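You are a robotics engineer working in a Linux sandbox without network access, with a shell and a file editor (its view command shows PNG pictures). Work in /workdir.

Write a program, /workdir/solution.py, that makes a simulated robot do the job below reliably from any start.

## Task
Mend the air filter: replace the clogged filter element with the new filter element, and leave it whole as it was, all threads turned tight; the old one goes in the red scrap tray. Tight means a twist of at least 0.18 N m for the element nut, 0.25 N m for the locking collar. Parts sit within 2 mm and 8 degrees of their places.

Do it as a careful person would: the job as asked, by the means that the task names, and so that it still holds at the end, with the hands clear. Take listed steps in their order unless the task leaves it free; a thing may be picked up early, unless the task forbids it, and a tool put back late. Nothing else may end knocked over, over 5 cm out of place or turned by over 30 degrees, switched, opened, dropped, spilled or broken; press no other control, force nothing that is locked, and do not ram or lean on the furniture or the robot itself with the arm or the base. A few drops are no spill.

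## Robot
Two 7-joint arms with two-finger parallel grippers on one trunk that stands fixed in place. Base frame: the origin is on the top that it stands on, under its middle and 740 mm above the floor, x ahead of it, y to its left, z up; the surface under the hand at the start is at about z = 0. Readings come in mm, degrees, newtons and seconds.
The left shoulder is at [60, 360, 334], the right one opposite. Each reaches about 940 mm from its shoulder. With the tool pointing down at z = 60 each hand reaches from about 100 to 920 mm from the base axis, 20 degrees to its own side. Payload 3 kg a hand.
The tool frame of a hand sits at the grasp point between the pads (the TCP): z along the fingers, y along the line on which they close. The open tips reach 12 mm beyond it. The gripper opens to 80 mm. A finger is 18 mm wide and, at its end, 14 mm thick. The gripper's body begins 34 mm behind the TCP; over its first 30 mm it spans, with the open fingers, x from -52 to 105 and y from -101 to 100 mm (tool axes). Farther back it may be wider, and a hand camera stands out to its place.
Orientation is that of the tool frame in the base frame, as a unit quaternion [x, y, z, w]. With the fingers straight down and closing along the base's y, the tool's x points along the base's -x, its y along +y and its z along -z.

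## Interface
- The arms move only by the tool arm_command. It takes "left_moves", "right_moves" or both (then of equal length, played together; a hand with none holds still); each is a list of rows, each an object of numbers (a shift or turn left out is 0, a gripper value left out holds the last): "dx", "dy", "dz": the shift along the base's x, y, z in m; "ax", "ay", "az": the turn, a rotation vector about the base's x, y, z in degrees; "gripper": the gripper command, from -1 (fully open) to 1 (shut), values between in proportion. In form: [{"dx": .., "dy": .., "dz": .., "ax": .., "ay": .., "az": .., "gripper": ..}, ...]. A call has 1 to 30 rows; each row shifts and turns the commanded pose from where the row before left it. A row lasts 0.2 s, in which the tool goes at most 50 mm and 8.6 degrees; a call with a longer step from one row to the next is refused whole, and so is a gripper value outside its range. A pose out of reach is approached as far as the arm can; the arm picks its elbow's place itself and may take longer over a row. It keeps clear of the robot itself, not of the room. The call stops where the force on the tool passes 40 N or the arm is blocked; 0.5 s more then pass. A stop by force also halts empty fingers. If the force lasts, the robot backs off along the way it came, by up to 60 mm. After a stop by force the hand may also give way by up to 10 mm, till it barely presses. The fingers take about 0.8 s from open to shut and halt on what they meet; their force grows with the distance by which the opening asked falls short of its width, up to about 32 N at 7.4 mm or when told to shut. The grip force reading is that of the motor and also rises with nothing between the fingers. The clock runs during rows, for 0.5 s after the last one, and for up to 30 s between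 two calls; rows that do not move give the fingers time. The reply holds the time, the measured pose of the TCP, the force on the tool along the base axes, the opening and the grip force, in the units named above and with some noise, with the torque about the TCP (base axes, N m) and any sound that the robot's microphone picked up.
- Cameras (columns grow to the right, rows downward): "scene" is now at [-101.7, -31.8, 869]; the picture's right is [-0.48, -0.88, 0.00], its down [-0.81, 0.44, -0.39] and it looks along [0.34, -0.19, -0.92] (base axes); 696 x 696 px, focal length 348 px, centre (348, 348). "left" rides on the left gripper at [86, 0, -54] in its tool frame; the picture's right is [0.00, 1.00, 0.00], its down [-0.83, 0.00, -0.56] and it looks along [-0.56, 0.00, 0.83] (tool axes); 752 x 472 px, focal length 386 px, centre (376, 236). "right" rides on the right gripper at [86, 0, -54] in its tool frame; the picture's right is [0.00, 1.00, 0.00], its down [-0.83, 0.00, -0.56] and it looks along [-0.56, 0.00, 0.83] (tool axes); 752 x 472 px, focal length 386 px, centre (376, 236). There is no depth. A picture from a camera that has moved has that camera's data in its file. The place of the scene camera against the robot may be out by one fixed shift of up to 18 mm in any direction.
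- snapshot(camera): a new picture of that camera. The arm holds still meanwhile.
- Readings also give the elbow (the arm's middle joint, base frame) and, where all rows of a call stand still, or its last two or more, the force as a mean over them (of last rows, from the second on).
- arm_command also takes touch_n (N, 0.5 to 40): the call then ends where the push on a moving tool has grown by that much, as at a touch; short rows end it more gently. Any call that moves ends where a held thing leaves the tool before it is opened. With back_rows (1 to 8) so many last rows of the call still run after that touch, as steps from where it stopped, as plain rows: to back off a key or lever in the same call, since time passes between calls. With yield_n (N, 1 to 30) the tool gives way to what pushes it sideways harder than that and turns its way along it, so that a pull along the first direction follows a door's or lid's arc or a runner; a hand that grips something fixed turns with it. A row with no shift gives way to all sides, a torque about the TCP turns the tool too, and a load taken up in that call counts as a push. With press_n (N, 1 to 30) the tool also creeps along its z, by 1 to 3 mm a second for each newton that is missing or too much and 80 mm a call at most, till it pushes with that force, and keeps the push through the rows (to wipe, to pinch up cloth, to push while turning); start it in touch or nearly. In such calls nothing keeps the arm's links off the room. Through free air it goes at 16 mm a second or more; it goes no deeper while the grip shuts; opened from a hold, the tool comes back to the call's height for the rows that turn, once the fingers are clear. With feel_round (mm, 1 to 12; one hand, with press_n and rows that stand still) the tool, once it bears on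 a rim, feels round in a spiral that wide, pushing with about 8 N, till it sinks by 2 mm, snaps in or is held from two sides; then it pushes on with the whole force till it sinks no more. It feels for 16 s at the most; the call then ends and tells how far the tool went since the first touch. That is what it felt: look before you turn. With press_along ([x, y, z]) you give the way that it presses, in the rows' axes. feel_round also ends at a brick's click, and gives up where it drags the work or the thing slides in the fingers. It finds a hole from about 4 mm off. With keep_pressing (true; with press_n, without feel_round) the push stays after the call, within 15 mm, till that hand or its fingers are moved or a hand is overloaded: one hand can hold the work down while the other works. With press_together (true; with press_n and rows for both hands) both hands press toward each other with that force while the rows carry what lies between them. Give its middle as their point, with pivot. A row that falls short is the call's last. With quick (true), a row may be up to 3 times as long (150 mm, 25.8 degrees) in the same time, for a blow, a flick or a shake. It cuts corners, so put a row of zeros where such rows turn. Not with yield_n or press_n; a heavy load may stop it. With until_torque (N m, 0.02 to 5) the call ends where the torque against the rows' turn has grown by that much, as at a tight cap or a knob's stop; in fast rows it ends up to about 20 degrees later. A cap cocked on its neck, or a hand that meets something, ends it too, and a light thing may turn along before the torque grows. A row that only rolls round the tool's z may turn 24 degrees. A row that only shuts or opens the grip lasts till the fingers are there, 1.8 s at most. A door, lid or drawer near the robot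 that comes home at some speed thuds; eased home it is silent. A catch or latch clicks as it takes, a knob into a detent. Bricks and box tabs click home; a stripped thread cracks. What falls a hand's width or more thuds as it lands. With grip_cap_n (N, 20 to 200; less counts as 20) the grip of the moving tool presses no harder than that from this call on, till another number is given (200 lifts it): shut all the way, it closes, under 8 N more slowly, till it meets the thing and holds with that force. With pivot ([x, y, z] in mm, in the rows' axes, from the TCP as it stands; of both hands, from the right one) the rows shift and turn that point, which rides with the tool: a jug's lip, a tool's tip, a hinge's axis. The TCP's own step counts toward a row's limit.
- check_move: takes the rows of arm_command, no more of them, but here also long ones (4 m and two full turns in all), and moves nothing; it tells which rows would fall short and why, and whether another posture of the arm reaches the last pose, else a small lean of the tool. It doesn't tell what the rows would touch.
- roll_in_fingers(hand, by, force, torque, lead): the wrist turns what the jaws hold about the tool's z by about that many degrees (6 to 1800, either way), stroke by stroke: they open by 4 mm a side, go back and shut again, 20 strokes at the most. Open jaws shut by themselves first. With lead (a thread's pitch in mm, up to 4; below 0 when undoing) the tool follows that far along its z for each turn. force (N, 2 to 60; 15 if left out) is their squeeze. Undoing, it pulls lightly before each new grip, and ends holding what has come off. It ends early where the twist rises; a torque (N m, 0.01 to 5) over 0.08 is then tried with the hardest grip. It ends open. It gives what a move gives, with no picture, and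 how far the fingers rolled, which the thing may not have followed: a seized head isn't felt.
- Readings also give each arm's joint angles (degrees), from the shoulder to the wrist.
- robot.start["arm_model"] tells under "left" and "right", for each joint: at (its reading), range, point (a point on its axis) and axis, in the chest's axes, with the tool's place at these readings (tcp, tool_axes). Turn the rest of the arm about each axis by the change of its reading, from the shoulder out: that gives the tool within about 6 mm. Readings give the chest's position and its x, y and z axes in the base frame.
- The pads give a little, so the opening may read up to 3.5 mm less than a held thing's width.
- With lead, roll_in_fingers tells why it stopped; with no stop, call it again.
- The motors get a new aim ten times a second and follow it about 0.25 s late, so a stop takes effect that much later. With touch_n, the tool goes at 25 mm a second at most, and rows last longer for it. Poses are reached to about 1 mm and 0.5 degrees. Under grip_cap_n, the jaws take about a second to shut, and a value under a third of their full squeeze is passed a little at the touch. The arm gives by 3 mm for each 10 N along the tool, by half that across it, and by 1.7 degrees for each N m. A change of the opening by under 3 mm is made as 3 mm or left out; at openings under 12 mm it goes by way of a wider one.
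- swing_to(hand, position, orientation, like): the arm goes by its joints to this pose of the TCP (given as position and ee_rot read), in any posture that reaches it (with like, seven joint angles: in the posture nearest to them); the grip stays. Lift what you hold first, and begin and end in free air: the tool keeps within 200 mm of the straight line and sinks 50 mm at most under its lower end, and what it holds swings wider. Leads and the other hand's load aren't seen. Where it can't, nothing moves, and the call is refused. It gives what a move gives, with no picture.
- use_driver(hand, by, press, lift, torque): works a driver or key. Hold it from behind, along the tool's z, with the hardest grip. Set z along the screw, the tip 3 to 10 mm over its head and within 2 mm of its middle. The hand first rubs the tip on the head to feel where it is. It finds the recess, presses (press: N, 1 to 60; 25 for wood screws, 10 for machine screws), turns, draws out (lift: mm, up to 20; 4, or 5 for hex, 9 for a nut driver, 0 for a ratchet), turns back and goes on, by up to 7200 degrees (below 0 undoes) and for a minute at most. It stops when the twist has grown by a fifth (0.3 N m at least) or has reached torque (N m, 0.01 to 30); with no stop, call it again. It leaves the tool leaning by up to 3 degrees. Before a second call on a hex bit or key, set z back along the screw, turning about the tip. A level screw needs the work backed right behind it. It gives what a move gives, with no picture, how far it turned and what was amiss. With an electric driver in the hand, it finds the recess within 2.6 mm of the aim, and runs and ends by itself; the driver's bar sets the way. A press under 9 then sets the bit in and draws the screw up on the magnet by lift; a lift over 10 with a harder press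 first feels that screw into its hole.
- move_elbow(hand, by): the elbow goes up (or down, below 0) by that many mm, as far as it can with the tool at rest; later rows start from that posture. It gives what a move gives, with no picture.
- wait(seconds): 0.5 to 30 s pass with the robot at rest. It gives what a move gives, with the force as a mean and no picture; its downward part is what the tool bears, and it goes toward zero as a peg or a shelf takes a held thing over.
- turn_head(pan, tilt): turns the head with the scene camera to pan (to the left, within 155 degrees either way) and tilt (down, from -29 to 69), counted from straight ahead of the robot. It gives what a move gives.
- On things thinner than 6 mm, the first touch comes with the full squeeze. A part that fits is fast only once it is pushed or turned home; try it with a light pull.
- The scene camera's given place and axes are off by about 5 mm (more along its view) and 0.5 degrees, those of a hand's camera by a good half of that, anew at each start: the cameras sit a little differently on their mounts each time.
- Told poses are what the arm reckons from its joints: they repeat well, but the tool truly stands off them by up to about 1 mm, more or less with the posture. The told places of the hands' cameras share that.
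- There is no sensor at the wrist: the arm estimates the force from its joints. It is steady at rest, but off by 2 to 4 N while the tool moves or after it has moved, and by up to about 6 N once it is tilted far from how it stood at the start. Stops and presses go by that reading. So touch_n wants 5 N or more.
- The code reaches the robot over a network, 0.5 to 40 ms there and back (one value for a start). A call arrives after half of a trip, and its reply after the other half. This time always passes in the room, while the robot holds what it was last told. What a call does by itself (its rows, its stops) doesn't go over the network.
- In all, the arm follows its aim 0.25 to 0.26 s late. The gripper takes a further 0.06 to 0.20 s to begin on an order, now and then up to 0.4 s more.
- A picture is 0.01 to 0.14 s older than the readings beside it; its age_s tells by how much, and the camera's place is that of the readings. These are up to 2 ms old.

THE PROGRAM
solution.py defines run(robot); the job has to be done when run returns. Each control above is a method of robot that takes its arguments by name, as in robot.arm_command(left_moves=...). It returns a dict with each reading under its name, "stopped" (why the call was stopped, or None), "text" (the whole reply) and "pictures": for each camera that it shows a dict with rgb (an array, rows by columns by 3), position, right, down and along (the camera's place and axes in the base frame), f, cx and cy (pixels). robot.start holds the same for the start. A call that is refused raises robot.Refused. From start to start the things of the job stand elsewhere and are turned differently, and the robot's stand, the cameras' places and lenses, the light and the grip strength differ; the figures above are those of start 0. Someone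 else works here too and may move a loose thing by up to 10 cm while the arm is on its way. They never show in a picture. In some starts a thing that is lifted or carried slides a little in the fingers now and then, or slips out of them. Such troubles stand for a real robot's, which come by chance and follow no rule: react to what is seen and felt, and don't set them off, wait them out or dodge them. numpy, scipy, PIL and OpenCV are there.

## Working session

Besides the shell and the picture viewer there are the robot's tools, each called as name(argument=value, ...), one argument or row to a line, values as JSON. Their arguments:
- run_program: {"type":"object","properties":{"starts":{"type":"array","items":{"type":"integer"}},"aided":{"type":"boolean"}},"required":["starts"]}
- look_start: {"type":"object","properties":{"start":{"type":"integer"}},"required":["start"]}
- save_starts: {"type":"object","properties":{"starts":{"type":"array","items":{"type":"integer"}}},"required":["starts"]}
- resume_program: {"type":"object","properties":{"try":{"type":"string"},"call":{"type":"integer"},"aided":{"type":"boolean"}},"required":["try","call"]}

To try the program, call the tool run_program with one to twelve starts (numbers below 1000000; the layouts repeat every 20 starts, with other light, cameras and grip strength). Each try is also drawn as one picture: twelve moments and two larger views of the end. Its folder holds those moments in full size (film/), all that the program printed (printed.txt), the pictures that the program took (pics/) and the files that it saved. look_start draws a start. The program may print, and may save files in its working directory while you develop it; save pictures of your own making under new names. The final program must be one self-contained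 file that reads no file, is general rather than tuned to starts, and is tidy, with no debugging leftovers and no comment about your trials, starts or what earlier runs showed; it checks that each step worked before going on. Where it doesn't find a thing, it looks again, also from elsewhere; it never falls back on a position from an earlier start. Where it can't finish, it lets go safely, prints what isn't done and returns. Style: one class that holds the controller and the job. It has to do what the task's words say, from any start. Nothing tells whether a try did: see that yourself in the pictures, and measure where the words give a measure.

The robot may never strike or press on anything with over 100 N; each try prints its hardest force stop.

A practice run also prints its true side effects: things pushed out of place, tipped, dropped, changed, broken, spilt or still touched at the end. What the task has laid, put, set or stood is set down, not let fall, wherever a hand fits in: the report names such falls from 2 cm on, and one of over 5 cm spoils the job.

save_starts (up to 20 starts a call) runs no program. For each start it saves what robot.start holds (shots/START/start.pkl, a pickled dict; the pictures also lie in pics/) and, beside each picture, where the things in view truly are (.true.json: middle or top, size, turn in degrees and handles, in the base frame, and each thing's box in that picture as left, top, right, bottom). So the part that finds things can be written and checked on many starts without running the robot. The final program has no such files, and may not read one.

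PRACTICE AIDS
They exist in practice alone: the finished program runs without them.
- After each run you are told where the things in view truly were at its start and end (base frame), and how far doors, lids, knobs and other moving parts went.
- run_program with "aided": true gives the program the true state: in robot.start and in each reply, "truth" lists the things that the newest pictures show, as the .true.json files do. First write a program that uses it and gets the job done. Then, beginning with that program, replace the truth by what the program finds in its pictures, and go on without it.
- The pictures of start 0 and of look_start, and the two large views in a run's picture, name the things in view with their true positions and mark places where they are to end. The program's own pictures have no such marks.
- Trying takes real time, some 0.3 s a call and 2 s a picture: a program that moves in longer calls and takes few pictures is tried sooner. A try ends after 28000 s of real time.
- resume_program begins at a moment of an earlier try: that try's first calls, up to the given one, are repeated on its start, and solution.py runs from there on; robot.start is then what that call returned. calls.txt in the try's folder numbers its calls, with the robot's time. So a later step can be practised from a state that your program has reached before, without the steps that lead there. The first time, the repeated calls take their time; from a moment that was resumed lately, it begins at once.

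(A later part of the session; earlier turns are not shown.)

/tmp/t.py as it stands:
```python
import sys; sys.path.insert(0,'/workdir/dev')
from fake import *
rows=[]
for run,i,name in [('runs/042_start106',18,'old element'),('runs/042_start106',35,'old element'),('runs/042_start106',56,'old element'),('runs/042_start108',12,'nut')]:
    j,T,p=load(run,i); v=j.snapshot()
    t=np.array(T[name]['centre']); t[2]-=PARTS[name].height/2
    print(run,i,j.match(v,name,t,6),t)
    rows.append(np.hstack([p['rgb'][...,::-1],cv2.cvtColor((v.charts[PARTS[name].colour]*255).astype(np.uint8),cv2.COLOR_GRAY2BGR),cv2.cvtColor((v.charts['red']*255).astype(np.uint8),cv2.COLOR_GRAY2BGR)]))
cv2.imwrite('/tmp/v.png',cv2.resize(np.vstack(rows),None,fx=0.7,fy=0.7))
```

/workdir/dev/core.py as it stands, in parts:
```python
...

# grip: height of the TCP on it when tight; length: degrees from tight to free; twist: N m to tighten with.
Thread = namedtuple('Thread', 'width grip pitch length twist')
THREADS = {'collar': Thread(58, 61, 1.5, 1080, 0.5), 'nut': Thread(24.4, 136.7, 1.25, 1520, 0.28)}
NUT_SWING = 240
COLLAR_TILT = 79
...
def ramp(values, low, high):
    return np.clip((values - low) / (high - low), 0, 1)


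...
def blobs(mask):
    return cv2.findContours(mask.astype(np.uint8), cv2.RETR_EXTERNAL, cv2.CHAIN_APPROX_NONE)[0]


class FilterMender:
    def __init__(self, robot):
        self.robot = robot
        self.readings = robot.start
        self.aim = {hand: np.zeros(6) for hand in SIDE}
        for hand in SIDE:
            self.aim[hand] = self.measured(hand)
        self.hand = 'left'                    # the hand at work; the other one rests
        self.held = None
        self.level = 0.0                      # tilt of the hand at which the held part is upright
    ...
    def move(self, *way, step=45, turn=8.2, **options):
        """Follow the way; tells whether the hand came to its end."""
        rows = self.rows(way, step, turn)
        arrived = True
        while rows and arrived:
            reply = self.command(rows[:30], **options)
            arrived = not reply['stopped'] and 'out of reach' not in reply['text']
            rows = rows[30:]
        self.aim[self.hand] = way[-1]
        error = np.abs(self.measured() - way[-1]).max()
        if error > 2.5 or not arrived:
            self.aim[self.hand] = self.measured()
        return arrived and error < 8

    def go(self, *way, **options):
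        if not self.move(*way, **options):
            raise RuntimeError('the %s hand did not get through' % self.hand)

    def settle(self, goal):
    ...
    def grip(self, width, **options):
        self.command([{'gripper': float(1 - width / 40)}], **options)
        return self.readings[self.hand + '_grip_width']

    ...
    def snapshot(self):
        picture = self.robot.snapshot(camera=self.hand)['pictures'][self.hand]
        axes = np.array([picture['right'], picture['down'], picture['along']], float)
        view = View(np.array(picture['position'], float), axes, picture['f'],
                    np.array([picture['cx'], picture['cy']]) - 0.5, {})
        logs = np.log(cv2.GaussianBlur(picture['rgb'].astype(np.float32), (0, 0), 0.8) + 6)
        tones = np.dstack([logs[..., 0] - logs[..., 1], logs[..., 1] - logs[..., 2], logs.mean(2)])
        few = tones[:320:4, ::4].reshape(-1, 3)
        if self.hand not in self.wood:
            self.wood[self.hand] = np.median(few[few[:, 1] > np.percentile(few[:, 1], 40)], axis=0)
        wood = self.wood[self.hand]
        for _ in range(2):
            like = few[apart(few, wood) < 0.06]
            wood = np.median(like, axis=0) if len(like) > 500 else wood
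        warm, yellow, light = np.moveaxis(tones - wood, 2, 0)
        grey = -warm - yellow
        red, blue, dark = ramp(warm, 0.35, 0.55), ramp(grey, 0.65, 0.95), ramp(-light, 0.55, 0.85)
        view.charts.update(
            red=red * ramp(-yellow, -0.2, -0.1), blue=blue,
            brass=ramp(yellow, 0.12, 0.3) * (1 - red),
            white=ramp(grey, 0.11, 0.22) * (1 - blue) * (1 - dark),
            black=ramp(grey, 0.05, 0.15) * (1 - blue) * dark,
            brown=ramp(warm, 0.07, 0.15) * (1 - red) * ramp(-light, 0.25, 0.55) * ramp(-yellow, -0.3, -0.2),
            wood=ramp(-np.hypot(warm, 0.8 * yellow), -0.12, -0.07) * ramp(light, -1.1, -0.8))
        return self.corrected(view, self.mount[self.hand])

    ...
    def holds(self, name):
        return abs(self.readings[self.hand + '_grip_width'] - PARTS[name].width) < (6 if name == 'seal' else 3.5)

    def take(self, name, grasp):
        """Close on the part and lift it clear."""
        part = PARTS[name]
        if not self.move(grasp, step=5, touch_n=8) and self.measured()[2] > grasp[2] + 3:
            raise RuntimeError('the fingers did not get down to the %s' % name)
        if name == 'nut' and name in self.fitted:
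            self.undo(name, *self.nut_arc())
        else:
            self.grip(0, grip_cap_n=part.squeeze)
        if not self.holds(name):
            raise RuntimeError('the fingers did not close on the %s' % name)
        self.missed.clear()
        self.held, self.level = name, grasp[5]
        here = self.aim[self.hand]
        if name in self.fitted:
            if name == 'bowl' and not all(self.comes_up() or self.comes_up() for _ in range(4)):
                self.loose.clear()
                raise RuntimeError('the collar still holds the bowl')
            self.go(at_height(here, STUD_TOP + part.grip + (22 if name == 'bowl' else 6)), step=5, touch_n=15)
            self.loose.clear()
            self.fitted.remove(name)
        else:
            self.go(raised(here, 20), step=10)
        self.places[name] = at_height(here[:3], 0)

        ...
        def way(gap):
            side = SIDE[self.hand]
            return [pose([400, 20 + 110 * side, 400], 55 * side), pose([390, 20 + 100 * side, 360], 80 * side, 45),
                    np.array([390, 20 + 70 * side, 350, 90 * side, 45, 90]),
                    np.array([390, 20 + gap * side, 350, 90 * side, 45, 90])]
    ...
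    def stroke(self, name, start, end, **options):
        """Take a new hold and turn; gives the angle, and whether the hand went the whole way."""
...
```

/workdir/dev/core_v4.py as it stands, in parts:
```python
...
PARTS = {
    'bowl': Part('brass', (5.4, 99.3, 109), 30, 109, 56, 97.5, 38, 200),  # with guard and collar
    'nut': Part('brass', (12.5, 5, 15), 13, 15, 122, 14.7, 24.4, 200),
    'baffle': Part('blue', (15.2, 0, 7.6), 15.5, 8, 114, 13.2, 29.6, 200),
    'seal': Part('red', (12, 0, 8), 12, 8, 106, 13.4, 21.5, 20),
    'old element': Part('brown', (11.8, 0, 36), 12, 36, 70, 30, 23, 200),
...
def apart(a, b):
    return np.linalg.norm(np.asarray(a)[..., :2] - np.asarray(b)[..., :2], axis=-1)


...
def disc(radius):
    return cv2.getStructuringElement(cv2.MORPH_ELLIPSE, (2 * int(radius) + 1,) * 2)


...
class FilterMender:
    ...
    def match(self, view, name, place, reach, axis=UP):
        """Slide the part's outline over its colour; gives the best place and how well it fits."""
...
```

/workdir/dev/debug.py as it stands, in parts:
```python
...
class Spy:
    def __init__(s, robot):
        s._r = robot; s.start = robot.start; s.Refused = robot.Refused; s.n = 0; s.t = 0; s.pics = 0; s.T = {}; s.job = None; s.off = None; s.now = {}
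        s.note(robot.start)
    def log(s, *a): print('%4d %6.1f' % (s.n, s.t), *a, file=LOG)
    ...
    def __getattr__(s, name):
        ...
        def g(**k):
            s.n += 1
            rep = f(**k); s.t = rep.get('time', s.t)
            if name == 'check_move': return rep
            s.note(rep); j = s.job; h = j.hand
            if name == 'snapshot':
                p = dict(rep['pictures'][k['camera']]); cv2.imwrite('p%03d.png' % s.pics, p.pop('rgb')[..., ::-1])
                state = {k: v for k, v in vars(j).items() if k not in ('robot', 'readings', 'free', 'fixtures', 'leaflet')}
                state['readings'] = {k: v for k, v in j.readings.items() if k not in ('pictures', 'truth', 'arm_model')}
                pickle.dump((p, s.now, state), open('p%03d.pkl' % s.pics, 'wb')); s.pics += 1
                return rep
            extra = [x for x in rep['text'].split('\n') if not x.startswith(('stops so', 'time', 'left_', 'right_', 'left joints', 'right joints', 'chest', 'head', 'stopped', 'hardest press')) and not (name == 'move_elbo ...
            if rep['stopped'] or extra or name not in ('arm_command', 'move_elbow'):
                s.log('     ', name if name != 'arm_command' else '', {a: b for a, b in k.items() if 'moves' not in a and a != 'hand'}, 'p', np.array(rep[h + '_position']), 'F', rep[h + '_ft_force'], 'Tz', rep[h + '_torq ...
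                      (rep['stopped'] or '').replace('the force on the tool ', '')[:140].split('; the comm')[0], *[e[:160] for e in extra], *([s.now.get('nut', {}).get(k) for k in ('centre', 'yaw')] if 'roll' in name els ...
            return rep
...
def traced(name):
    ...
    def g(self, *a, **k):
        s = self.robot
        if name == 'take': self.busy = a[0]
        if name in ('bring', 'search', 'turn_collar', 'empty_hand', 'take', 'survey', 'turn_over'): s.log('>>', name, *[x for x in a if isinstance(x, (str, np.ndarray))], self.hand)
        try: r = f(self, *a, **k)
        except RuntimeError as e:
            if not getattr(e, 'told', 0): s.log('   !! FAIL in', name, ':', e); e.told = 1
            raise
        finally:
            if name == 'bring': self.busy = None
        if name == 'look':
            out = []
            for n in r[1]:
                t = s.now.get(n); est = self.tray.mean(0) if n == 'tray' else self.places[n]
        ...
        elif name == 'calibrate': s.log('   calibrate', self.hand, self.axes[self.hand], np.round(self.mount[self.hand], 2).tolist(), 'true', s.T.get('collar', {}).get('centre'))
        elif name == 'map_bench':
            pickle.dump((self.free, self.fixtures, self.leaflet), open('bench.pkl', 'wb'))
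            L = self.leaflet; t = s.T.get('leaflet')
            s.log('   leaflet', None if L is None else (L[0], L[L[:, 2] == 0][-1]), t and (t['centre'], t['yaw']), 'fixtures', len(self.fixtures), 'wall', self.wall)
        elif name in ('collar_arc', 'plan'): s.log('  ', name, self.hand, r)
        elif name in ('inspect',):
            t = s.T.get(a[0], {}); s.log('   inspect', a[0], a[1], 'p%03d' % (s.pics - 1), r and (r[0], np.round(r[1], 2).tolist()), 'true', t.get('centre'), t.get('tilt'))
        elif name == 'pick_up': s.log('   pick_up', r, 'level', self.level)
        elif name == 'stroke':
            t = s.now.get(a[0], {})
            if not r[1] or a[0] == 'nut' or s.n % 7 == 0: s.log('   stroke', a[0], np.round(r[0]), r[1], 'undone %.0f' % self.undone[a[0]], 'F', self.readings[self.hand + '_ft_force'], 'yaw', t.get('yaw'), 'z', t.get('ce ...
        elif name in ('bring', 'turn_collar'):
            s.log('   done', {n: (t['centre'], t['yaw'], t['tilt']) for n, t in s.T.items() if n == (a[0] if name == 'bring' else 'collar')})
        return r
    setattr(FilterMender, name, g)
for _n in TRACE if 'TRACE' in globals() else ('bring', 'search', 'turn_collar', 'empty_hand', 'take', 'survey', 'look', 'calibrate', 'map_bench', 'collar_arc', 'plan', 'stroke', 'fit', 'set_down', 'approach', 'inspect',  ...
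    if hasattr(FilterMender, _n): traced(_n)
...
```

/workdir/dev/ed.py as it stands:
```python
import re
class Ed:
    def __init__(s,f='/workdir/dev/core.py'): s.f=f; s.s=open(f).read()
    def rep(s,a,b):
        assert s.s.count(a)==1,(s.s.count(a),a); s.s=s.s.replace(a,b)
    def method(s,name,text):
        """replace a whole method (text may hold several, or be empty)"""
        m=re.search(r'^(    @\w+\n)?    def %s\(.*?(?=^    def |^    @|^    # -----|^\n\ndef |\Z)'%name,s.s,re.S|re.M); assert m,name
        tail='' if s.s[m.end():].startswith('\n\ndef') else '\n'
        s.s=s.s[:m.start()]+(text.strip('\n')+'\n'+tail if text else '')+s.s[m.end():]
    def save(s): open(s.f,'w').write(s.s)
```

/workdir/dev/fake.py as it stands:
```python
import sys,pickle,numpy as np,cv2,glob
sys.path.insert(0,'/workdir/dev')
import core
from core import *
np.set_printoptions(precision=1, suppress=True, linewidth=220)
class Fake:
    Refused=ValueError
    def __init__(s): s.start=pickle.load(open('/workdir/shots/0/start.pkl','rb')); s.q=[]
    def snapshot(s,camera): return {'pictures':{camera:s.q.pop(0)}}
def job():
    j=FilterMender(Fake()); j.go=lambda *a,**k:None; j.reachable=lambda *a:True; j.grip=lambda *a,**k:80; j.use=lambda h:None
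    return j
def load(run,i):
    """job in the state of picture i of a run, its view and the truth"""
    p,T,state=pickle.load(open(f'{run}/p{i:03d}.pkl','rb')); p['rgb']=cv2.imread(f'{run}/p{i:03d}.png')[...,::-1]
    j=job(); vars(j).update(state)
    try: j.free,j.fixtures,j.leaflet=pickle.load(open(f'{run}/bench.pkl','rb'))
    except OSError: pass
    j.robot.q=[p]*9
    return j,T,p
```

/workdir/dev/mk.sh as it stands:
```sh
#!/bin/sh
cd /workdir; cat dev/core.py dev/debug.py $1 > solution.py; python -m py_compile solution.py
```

```bash
cd /workdir && python - <<'EOF'
import numpy as np,glob
D=np.load(sorted(glob.glob('runs/*/curve.npy'))[-1])
print('free mean',D[0,:,1].mean(),D[0,:,1].std())
for a,b in zip(D[0],D[1]): print('%.1f nut %d  T %.2f (free %.2f) lag %.1f w %.1f'%(b[0],b[3],b[1],a[1],b[2],b[4]), '#'*int(max(0,(b[1]+0.4)*40)))
EOF
```

```text
free mean -0.164125 0.09387083878926404
11.3 nut 132  T 0.01 (free 0.02) lag -0.0 w 25.0 ################
9.8 nut 130  T 0.02 (free -0.07) lag -0.0 w 25.0 ################
8.3 nut 129  T -0.05 (free -0.11) lag 0.0 w 25.0 ##############
6.8 nut 127  T -0.07 (free -0.25) lag 0.0 w 25.0 #############
5.3 nut 126  T -0.08 (free -0.03) lag 0.0 w 25.0 ############
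3.8 nut 124  T -0.13 (free -0.05) lag -0.3 w 25.0 ##########
2.3 nut 123  T -0.09 (free -0.04) lag -0.1 w 25.0 ############
0.8 nut 121  T -0.16 (free -0.12) lag -0.1 w 25.0 #########
-0.7 nut 120  T -0.14 (free -0.04) lag -0.1 w 25.0 ##########
-2.2 nut 118  T -0.16 (free -0.08) lag -0.0 w 25.0 #########
-3.7 nut 117  T -0.06 (free -0.19) lag -0.2 w 25.0 #############
-5.2 nut 116  T -0.11 (free -0.13) lag 0.1 w 25.0 ###########
-6.7 nut 114  T -0.22 (free -0.08) lag -0.3 w 25.0 #######
-8.2 nut 112  T -0.23 (free -0.12) lag -0.2 w 25.0 ######
-9.7 nut 111  T -0.23 (free -0.01) lag -0.0 w 25.0 ######
-11.2 nut 109  T -0.30 (free -0.11) lag -0.1 w 25.0 ####
-12.7 nut 108  T -0.39 (free -0.14) lag -0.1 w 25.0 
-14.2 nut 107  T -0.25 (free -0.09) lag -0.0 w 25.0 ######
-15.7 nut 105  T -0.17 (free -0.21) lag 0.0 w 25.0 #########
-17.2 nut 104  T -0.13 (free -0.11) lag 0.1 w 25.0 ##########
-18.7 nut 102  T -0.18 (free -0.09) lag -0.3 w 25.0 ########
-20.2 nut 100  T -0.03 (free -0.08) lag 0.1 w 25.0 ##############
-21.7 nut 99  T 0.02 (free -0.11) lag 0.3 w 25.0 ################
-23.2 nut 98  T 0.06 (free -0.16) lag 0.3 w 25.0 ##################
-24.7 nut 96  T 0.07 (free -0.17) lag 0.3 w 25.0 ##################
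-26.2 nut 95  T 0.08 (free -0.14) lag 0.2 w 25.0 ###################
-27.7 nut 95  T 0.15 (free -0.09) lag 0.3 w 25.0 ######################
-29.2 nut 94  T 0.17 (free -0.09) lag 0.3 w 25.1 ######################
-30.7 nut 94  T 0.13 (free -0.13) lag 0.3 w 25.1 #####################
-32.2 nut 94  T 0.18 (free -0.14) lag 0.4 w 25.1 #######################
-33.7 nut 93  T 0.21 (free -0.07) lag 0.1 w 25.1 ########################
-35.2 nut 93  T 0.20 (free -0.11) lag 0.3 w 25.0 ########################
-36.7 nut 93  T 0.12 (free -0.13) lag 0.0 w 25.0 ####################
-38.2 nut 93  T 0.07 (free -0.10) lag 0.2 w 25.0 ##################
-39.7 nut 93  T -0.06 (free -0.16) lag 0.1 w 24.9 #############
-41.2 nut 93  T -0.06 (free -0.13) lag 0.1 w 24.8 #############
-42.7 nut 93  T -0.02 (free -0.18) lag -0.2 w 24.8 ###############
-44.2 nut 93  T 0.06 (free -0.13) lag -0.1 w 24.6 ##################
-45.7 nut 93  T 0.01 (free -0.10) lag -0.3 w 24.4 ################
-47.2 nut 93  T 0.01 (free -0.15) lag -0.3 w 24.3 ################
-48.7 nut 93  T 0.02 (free -0.16) lag 0.1 w 24.2 ################
-50.2 nut 93  T 0.12 (free -0.21) lag 0.1 w 24.2 ####################
-51.7 nut 93  T 0.25 (free -0.05) lag 0.3 w 24.1 ##########################
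-53.2 nut 92  T 0.16 (free 0.01) lag 0.5 w 24.1 ######################
-54.7 nut 91  T 0.36 (free -0.15) lag 0.3 w 24.2 ##############################
-56.2 nut 90  T 0.41 (free -0.10) lag 0.4 w 24.2 ################################
-57.7 nut 89  T 0.35 (free -0.14) lag 0.6 w 24.2 ##############################
-59.2 nut 88  T 0.34 (free -0.09) lag 0.6 w 24.2 #############################
-60.7 nut 87  T 0.30 (free -0.04) lag 0.5 w 24.2 ############################
-62.2 nut 87  T 0.37 (free -0.10) lag 0.6 w 24.3 ##############################
-63.7 nut 86  T 0.35 (free -0.13) lag 0.6 w 24.4 ##############################
-65.2 nut 86  T 0.18 (free -0.16) lag 0.4 w 24.5 #######################
-66.7 nut 85  T 0.26 (free -0.31) lag 0.4 w 24.6 ##########################
-68.2 nut 85  T 0.16 (free -0.25) lag 0.7 w 24.8 ######################
-69.7 nut 84  T 0.12 (free -0.34) lag 0.5 w 24.8 ####################
-71.2 nut 84  T -0.11 (free -0.37) lag 0.2 w 24.8 ###########
-72.7 nut 84  T 0.10 (free -0.30) lag 0.4 w 24.9 ####################
-74.2 nut 83  T 0.24 (free -0.27) lag 0.3 w 25.0 #########################
-75.7 nut 83  T 0.21 (free -0.23) lag 0.1 w 25.0 ########################
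-77.2 nut 83  T 0.17 (free -0.10) lag 0.5 w 25.0 ######################
-78.7 nut 83  T 0.13 (free -0.17) lag 0.3 w 25.0 #####################
-80.2 nut 83  T 0.07 (free -0.20) lag 0.2 w 25.0 ##################
-81.7 nut 83  T 0.08 (free -0.24) lag 0.3 w 25.0 ###################
-83.2 nut 83  T 0.06 (free -0.25) lag 0.2 w 25.0 ##################
-84.7 nut 83  T 0.01 (free -0.29) lag 0.3 w 24.9 ################
-86.2 nut 83  T 0.06 (free -0.28) lag 0.1 w 24.9 ##################
-87.7 nut 83  T -0.07 (free -0.31) lag 0.2 w 24.8 #############
-89.2 nut 83  T -0.08 (free -0.24) lag 0.2 w 24.8 ############
-90.7 nut 83  T -0.16 (free -0.32) lag 0.1 w 24.5 #########
-92.2 nut 83  T -0.10 (free -0.24) lag -0.0 w 24.4 ############
-93.7 nut 83  T -0.09 (free -0.20) lag 0.0 w 24.3 ############
-95.2 nut 83  T -0.07 (free -0.20) lag 0.1 w 24.2 #############
-96.7 nut 83  T -0.01 (free -0.22) lag -0.1 w 24.1 ###############
-98.2 nut 82  T 0.10 (free -0.41) lag 0.4 w 24.1 ####################
-99.7 nut 82  T 0.31 (free -0.39) lag 0.4 w 24.2 ############################
-101.2 nut 82  T 0.33 (free -0.22) lag 0.7 w 24.2 #############################
-102.7 nut 81  T 0.31 (free -0.21) lag 0.8 w 24.2 ############################
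-104.2 nut 81  T 0.40 (free -0.26) lag 0.6 w 24.4 ################################
-105.7 nut 81  T 0.43 (free -0.31) lag 0.6 w 24.4 #################################
-107.2 nut 80  T 0.23 (free -0.26) lag 0.4 w 24.5 #########################
```

```bash
cd /workdir && python - <<'EOF'
import sys; sys.path.insert(0,'dev')
from ed import Ed
e=Ed()
e.rep("""# grip: height of the TCP on it when tight; length: degrees from tight to free; twist: N m to tighten with.
Thread = namedtuple('Thread', 'width grip pitch length twist')
THREADS = {'collar': Thread(58, 61, 1.5, 1080, 0.5), 'nut': Thread(24.4, 136.7, 1.25, 1520, 0.28)}
""","""# grip: height of the TCP on it when tight; length: degrees from tight to free; tight: the least twist
# in N m; stop: the twist that ends a stroke; snug: degrees of the last firm turn.
Thread = namedtuple('Thread', 'width grip pitch length tight stop snug')
THREADS = {'collar': Thread(58, 61, 1.5, 1080, 0.25, 0.5, 18),
           'nut': Thread(24.4, 136.7, 1.25, 1520, 0.18, 0.28, 12)}
""")
e.method('tighten','''
    def snug(self, name, low, high):
        """Give it a last firm turn; tells whether the twist that the fingers then hold is enough."""
        thread = THREADS[name]
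        for _ in range(int(np.ceil(thread.snug / (high - low)))):
            self.stroke(name, high, max(low, high - thread.snug), turn=3)
        held = self.readings[self.hand + '_torque'][2]
        self.grip(thread.width + 14)
        return held - self.readings[self.hand + '_torque'][2] > thread.tight

    def tighten(self, name, low, high):
        """Turn till three strokes in a row have ended at the twist, and a last firm turn bears that out."""
        thread, stops = THREADS[name], 0
        limit = self.undone[name] - thread.length - 900
        while self.undone[name] > limit and (stops < 3 or self.undone[name] < 400):
            if stops >= 3 and self.snug(name, low, high):
                self.undone[name] = 0
                return
            near = self.undone[name] < high - low + 100
            angle, arrived = self.stroke(name, high, low, turn=3.9 if near else 8.2, until_torque=thread.stop)
            stops = 0 if arrived else stops + 1 if angle < 40 else 1
        self.undone[name] = thread.length
        raise RuntimeError('the %s did not run down and come tight' % name)
''')
e.rep("        self.aim[self.hand] = way[-1]\n","        self.aim[self.hand] = way[-1].copy()\n")
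e.rep("""            raise RuntimeError('the %s hand did not get through' % self.hand)
""","""            reason = (self.readings['stopped'] or 'it fell short').split(';')[0]
            raise RuntimeError('the %s hand did not get through (%s)' % (self.hand, reason))
""")
e.rep("""                raise RuntimeError('the collar still holds the bowl')
""","""                raise RuntimeError('the collar still holds the bowl')
            if not self.holds(name):
                raise RuntimeError('the %s slipped out of the fingers' % name)
""")
e.rep("""class FilterMender:
""",'''def filled(outlines, shape):
    return cv2.drawContours(np.zeros(shape, np.float32), outlines, -1, 1, cv2.FILLED)


def with_glare(chart, glare):
    """Add the glaring patches that lie on things of this colour."""
    _, labels = cv2.connectedComponents((glare | (chart > 0.5)).astype(np.uint8))
    shares = np.bincount(labels.ravel(), chart.ravel()) / np.bincount(labels.ravel())
    return np.maximum(chart, glare & (shares > 0.2)[labels])


class FilterMender:
''')
e.rep("""        view.charts.update(
            red=red * ramp(-yellow, -0.2, -0.1), blue=blue,
            brass=ramp(yellow, 0.12, 0.3) * (1 - red),
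""","""        paint = red * ramp(-yellow, -0.2, -0.1)
        rusty = np.maximum(ramp(warm, 0.07, 0.15), filled(blobs(paint > 0.5), paint.shape))
        view.charts.update(
            red=paint, blue=blue,
            brass=with_glare(ramp(yellow, 0.12, 0.3) * (1 - red), picture['rgb'][..., :2].min(2) > 225),
""")
e.rep("brown=ramp(warm, 0.07, 0.15) * (1 - red)","brown=rusty * (1 - red)")
e.save()
EOF
python /tmp/t.py
```

```text
runs/042_start106 18 (array([129.9, -17.7,   4. ]), 0.6551638245582581) [129. -17.   4.]
runs/042_start106 35 (array([130., -18.,   4.]), 0.7482982873916626) [129. -17.   4.]
runs/042_start106 56 (array([130.6, -16.7,   4. ]), 0.7657065391540527) [129. -17.   4.]
runs/042_start108 12 (array([373.5, -10.2,   0.5]), 0.3901948630809784) [372.   -8.    0.5]
```

View /tmp/v.png

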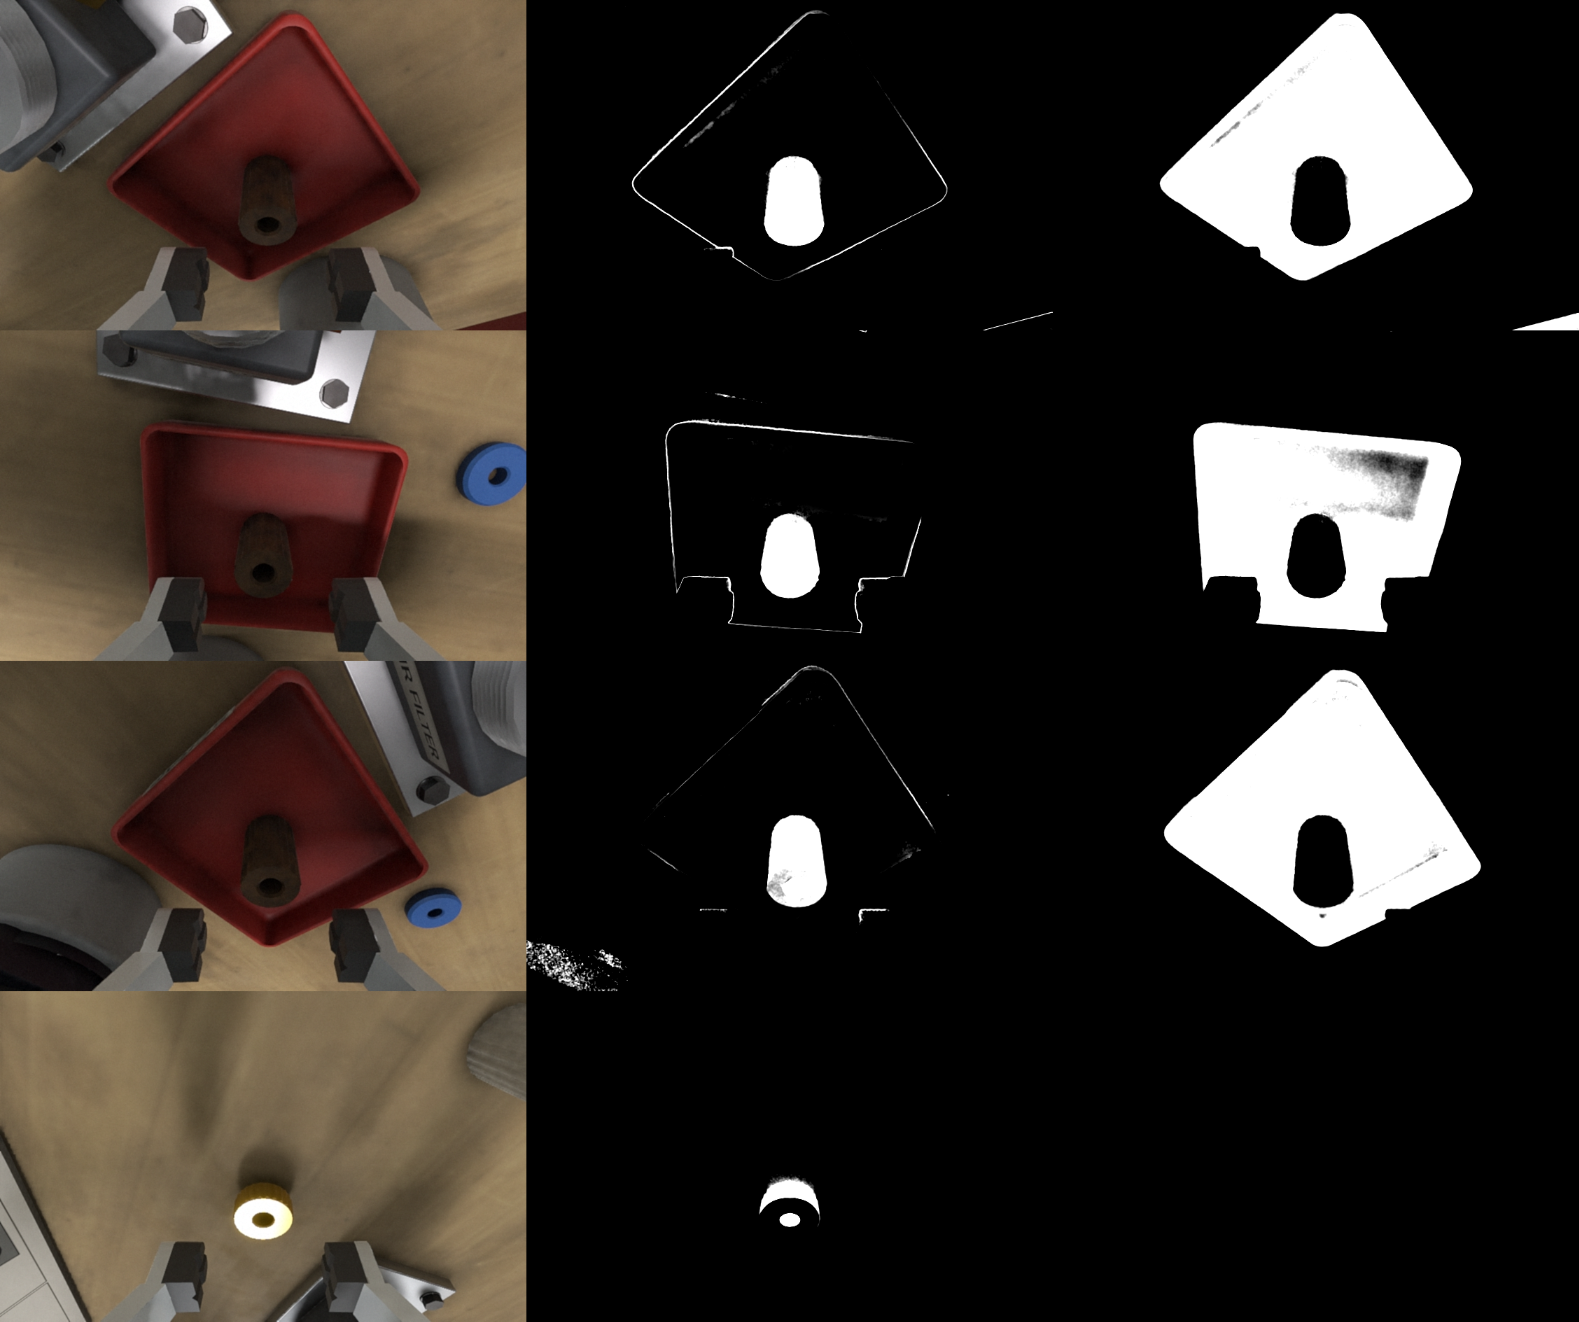

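```bash
cd /workdir && cat > /tmp/t2.py <<'EOF'
import sys; sys.path.insert(0,'/workdir/dev')
from fake import *
j,T,p=load('runs/042_start108',12); v=j.snapshot()
for r in range(284,360,2): print(r,p['rgb'][r,360].tolist(),'%.2f'%v.charts['brass'][r,360],end=' | ')
EOF
python /tmp/t2.py
```

```text
284 [78, 56, 15] 1.00 | 286 [78, 58, 15] 1.00 | 288 [82, 58, 14] 1.00 | 290 [85, 62, 15] 1.00 | 292 [94, 71, 18] 1.00 | 294 [109, 83, 24] 1.00 | 296 [132, 107, 51] 1.00 | 298 [195, 181, 160] 0.00 | 300 [255, 255, 255] 0.00 | 302 [255, 254, 254] 0.00 | 304 [255, 255, 255] 0.00 | 306 [255, 255, 255] 0.00 | 308 [255, 255, 255] 0.00 | 310 [255, 255, 255] 0.00 | 312 [253, 254, 253] 0.00 | 314 [255, 255, 255] 0.00 | 316 [255, 254, 255] 0.00 | 318 [255, 255, 255] 0.00 | 320 [255, 255, 250] 0.00 | 322 [249, 241, 224] 0.00 | 324 [187, 176, 147] 0.00 | 326 [172, 158, 128] 0.00 | 328 [174, 158, 132] 0.00 | 330 [190, 177, 161] 0.00 | 332 [255, 255, 252] 0.00 | 334 [255, 255, 254] 0.00 | 336 [255, 255, 255] 0.00 | 338 [255, 255, 255] 0.00 | 340 [255, 255, 255] 0.00 | 342 [255, 255, 255] 0.00 | 344 [255, 255, 255] 0.00 | 346 [253, 255, 254] 0.00 | 348 [255, 255, 255] 0.00 | 350 [255, 255, 252] 0.00 | 352 [230, 221, 191] 0.00 | 354 [132, 115, 74] 0.00 | 356 [134, 115, 81] 0.00 | 358 [129, 110, 79] 0.00 | 
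```

```bash
cd /workdir && python - <<'EOF'
import sys; sys.path.insert(0,'dev')
from ed import Ed
e=Ed()
e.rep("""    _, labels = cv2.connectedComponents((glare | (chart > 0.5)).astype(np.uint8))
    shares = np.bincount(labels.ravel(), chart.ravel()) / np.bincount(labels.ravel())
    return np.maximum(chart, glare & (shares > 0.2)[labels])
""","""    both = cv2.morphologyEx((glare | (chart > 0.5)).astype(np.uint8), cv2.MORPH_CLOSE, disc(2))
    labels = cv2.connectedComponents(both)[1]
    shares = np.bincount(labels.ravel(), chart.ravel()) / np.bincount(labels.ravel())
    return np.maximum(chart, glare & (shares > 0.2)[labels])
""")
e.save()
EOF
python /tmp/t.py; cat > /tmp/reg.py <<'EOF'
import sys; sys.path.insert(0,'/workdir/dev')
from fake import *
import core_v4
res=[]
for run in sorted(glob.glob('runs/042_*')+glob.glob('runs/034_*')):
    for i in range(len(glob.glob(run+'/p*.pkl'))):
        j,T,p=load(run,i)
        if not j.axes: continue
        j.robot.q=[p]*3
        v=j.snapshot(); v0=core_v4.FilterMender.snapshot(j)
        for name in ('nut','bowl','old element'):
            if name not in T or name==j.held or T[name]['tilt']>3 or (name!='bowl' and name in j.fitted and 'bowl' in j.fitted): continue
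            c=PARTS[name].colour
            if np.abs(v.charts[c]-v0.charts[c]).sum()<3: continue
            t=np.array(T[name]['centre']); t[2]-=PARTS[name].height/2
            (a,qa),(b,qb)=j.match(v0,name,t,6),j.match(v,name,t,6)
            if abs(qa-qb)>0.02: res.append((name,run[5:],i,np.linalg.norm(t-v.eye),qa,qb,apart(a,t),apart(b,t)))
for name in ('nut','bowl','old element'):
    R=[r for r in res if r[0]==name]; A=np.array([r[3:] for r in R])
    print(name,len(R),'mean dist,q0,q1,e0,e1',np.round(A.mean(0),2).tolist())
    for r in R:
        if r[5]<r[4]-0.05 or r[7]>r[6]+1: print('   worse',r[:3],np.round(r[3:],2).tolist())
EOF
python /tmp/reg.py
```

```text
runs/042_start106 18 (array([129.9, -17.7,   4. ]), 0.6551638245582581) [129. -17.   4.]
runs/042_start106 35 (array([130., -18.,   4.]), 0.7482982873916626) [129. -17.   4.]
runs/042_start106 56 (array([130.6, -16.7,   4. ]), 0.7657065391540527) [129. -17.   4.]
runs/042_start108 12 (array([373. ,  -9.3,   0.5]), 0.7877026200294495) [372.   -8.    0.5]
nut 20 mean dist,q0,q1,e0,e1 [200.36, 0.55, 0.7, 2.31, 2.13]
   worse ('nut', '042_start109', 69) [274.83, 0.46, 0.57, 0.39, 1.46]
bowl 18 mean dist,q0,q1,e0,e1 [311.36, 0.63, 0.62, 1.44, 1.5]
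old element 84 mean dist,q0,q1,e0,e1 [223.98, 0.58, 0.67, 2.13, 1.72]
```

```bash
cd /workdir && python - <<'EOF'
import sys; sys.path.insert(0,'dev')
from ed import Ed
e=Ed('/workdir/dev/debug.py')
e.rep("        try: r = f(self, *a, **k)\n","        if name == 'snug': y0 = s.T[a[0]]['yaw']\n        try: r = f(self, *a, **k)\n")
e.rep("        elif name == 'pick_up':","        elif name == 'snug': s.log('   snug', a[0], r, 'yaw', y0, '->', s.T[a[0]]['yaw'], 'undone %.0f' % self.undone[a[0]], 'Tz', s.tz[-2:])\n        elif name == 'pick_up':")
e.rep("'turn_over', 'recover'):","'turn_over', 'recover', 'snug'):")
e.rep("s.job = None;","s.job = None; s.tz = [];")
e.rep("            extra = [","            s.tz.append(rep[h + '_torque'][2])\n            extra = [")
e.rep("y0 = s.T[a[0]]['yaw']","y0 = s.T.get(a[0], {}).get('yaw')")
e.rep("'->', s.T[a[0]]['yaw'], 'undone","'->', s.T.get(a[0], {}).get('yaw'), 'undone")
e.save()
EOF
sh dev/mk.sh
```

```text
(no output)
```

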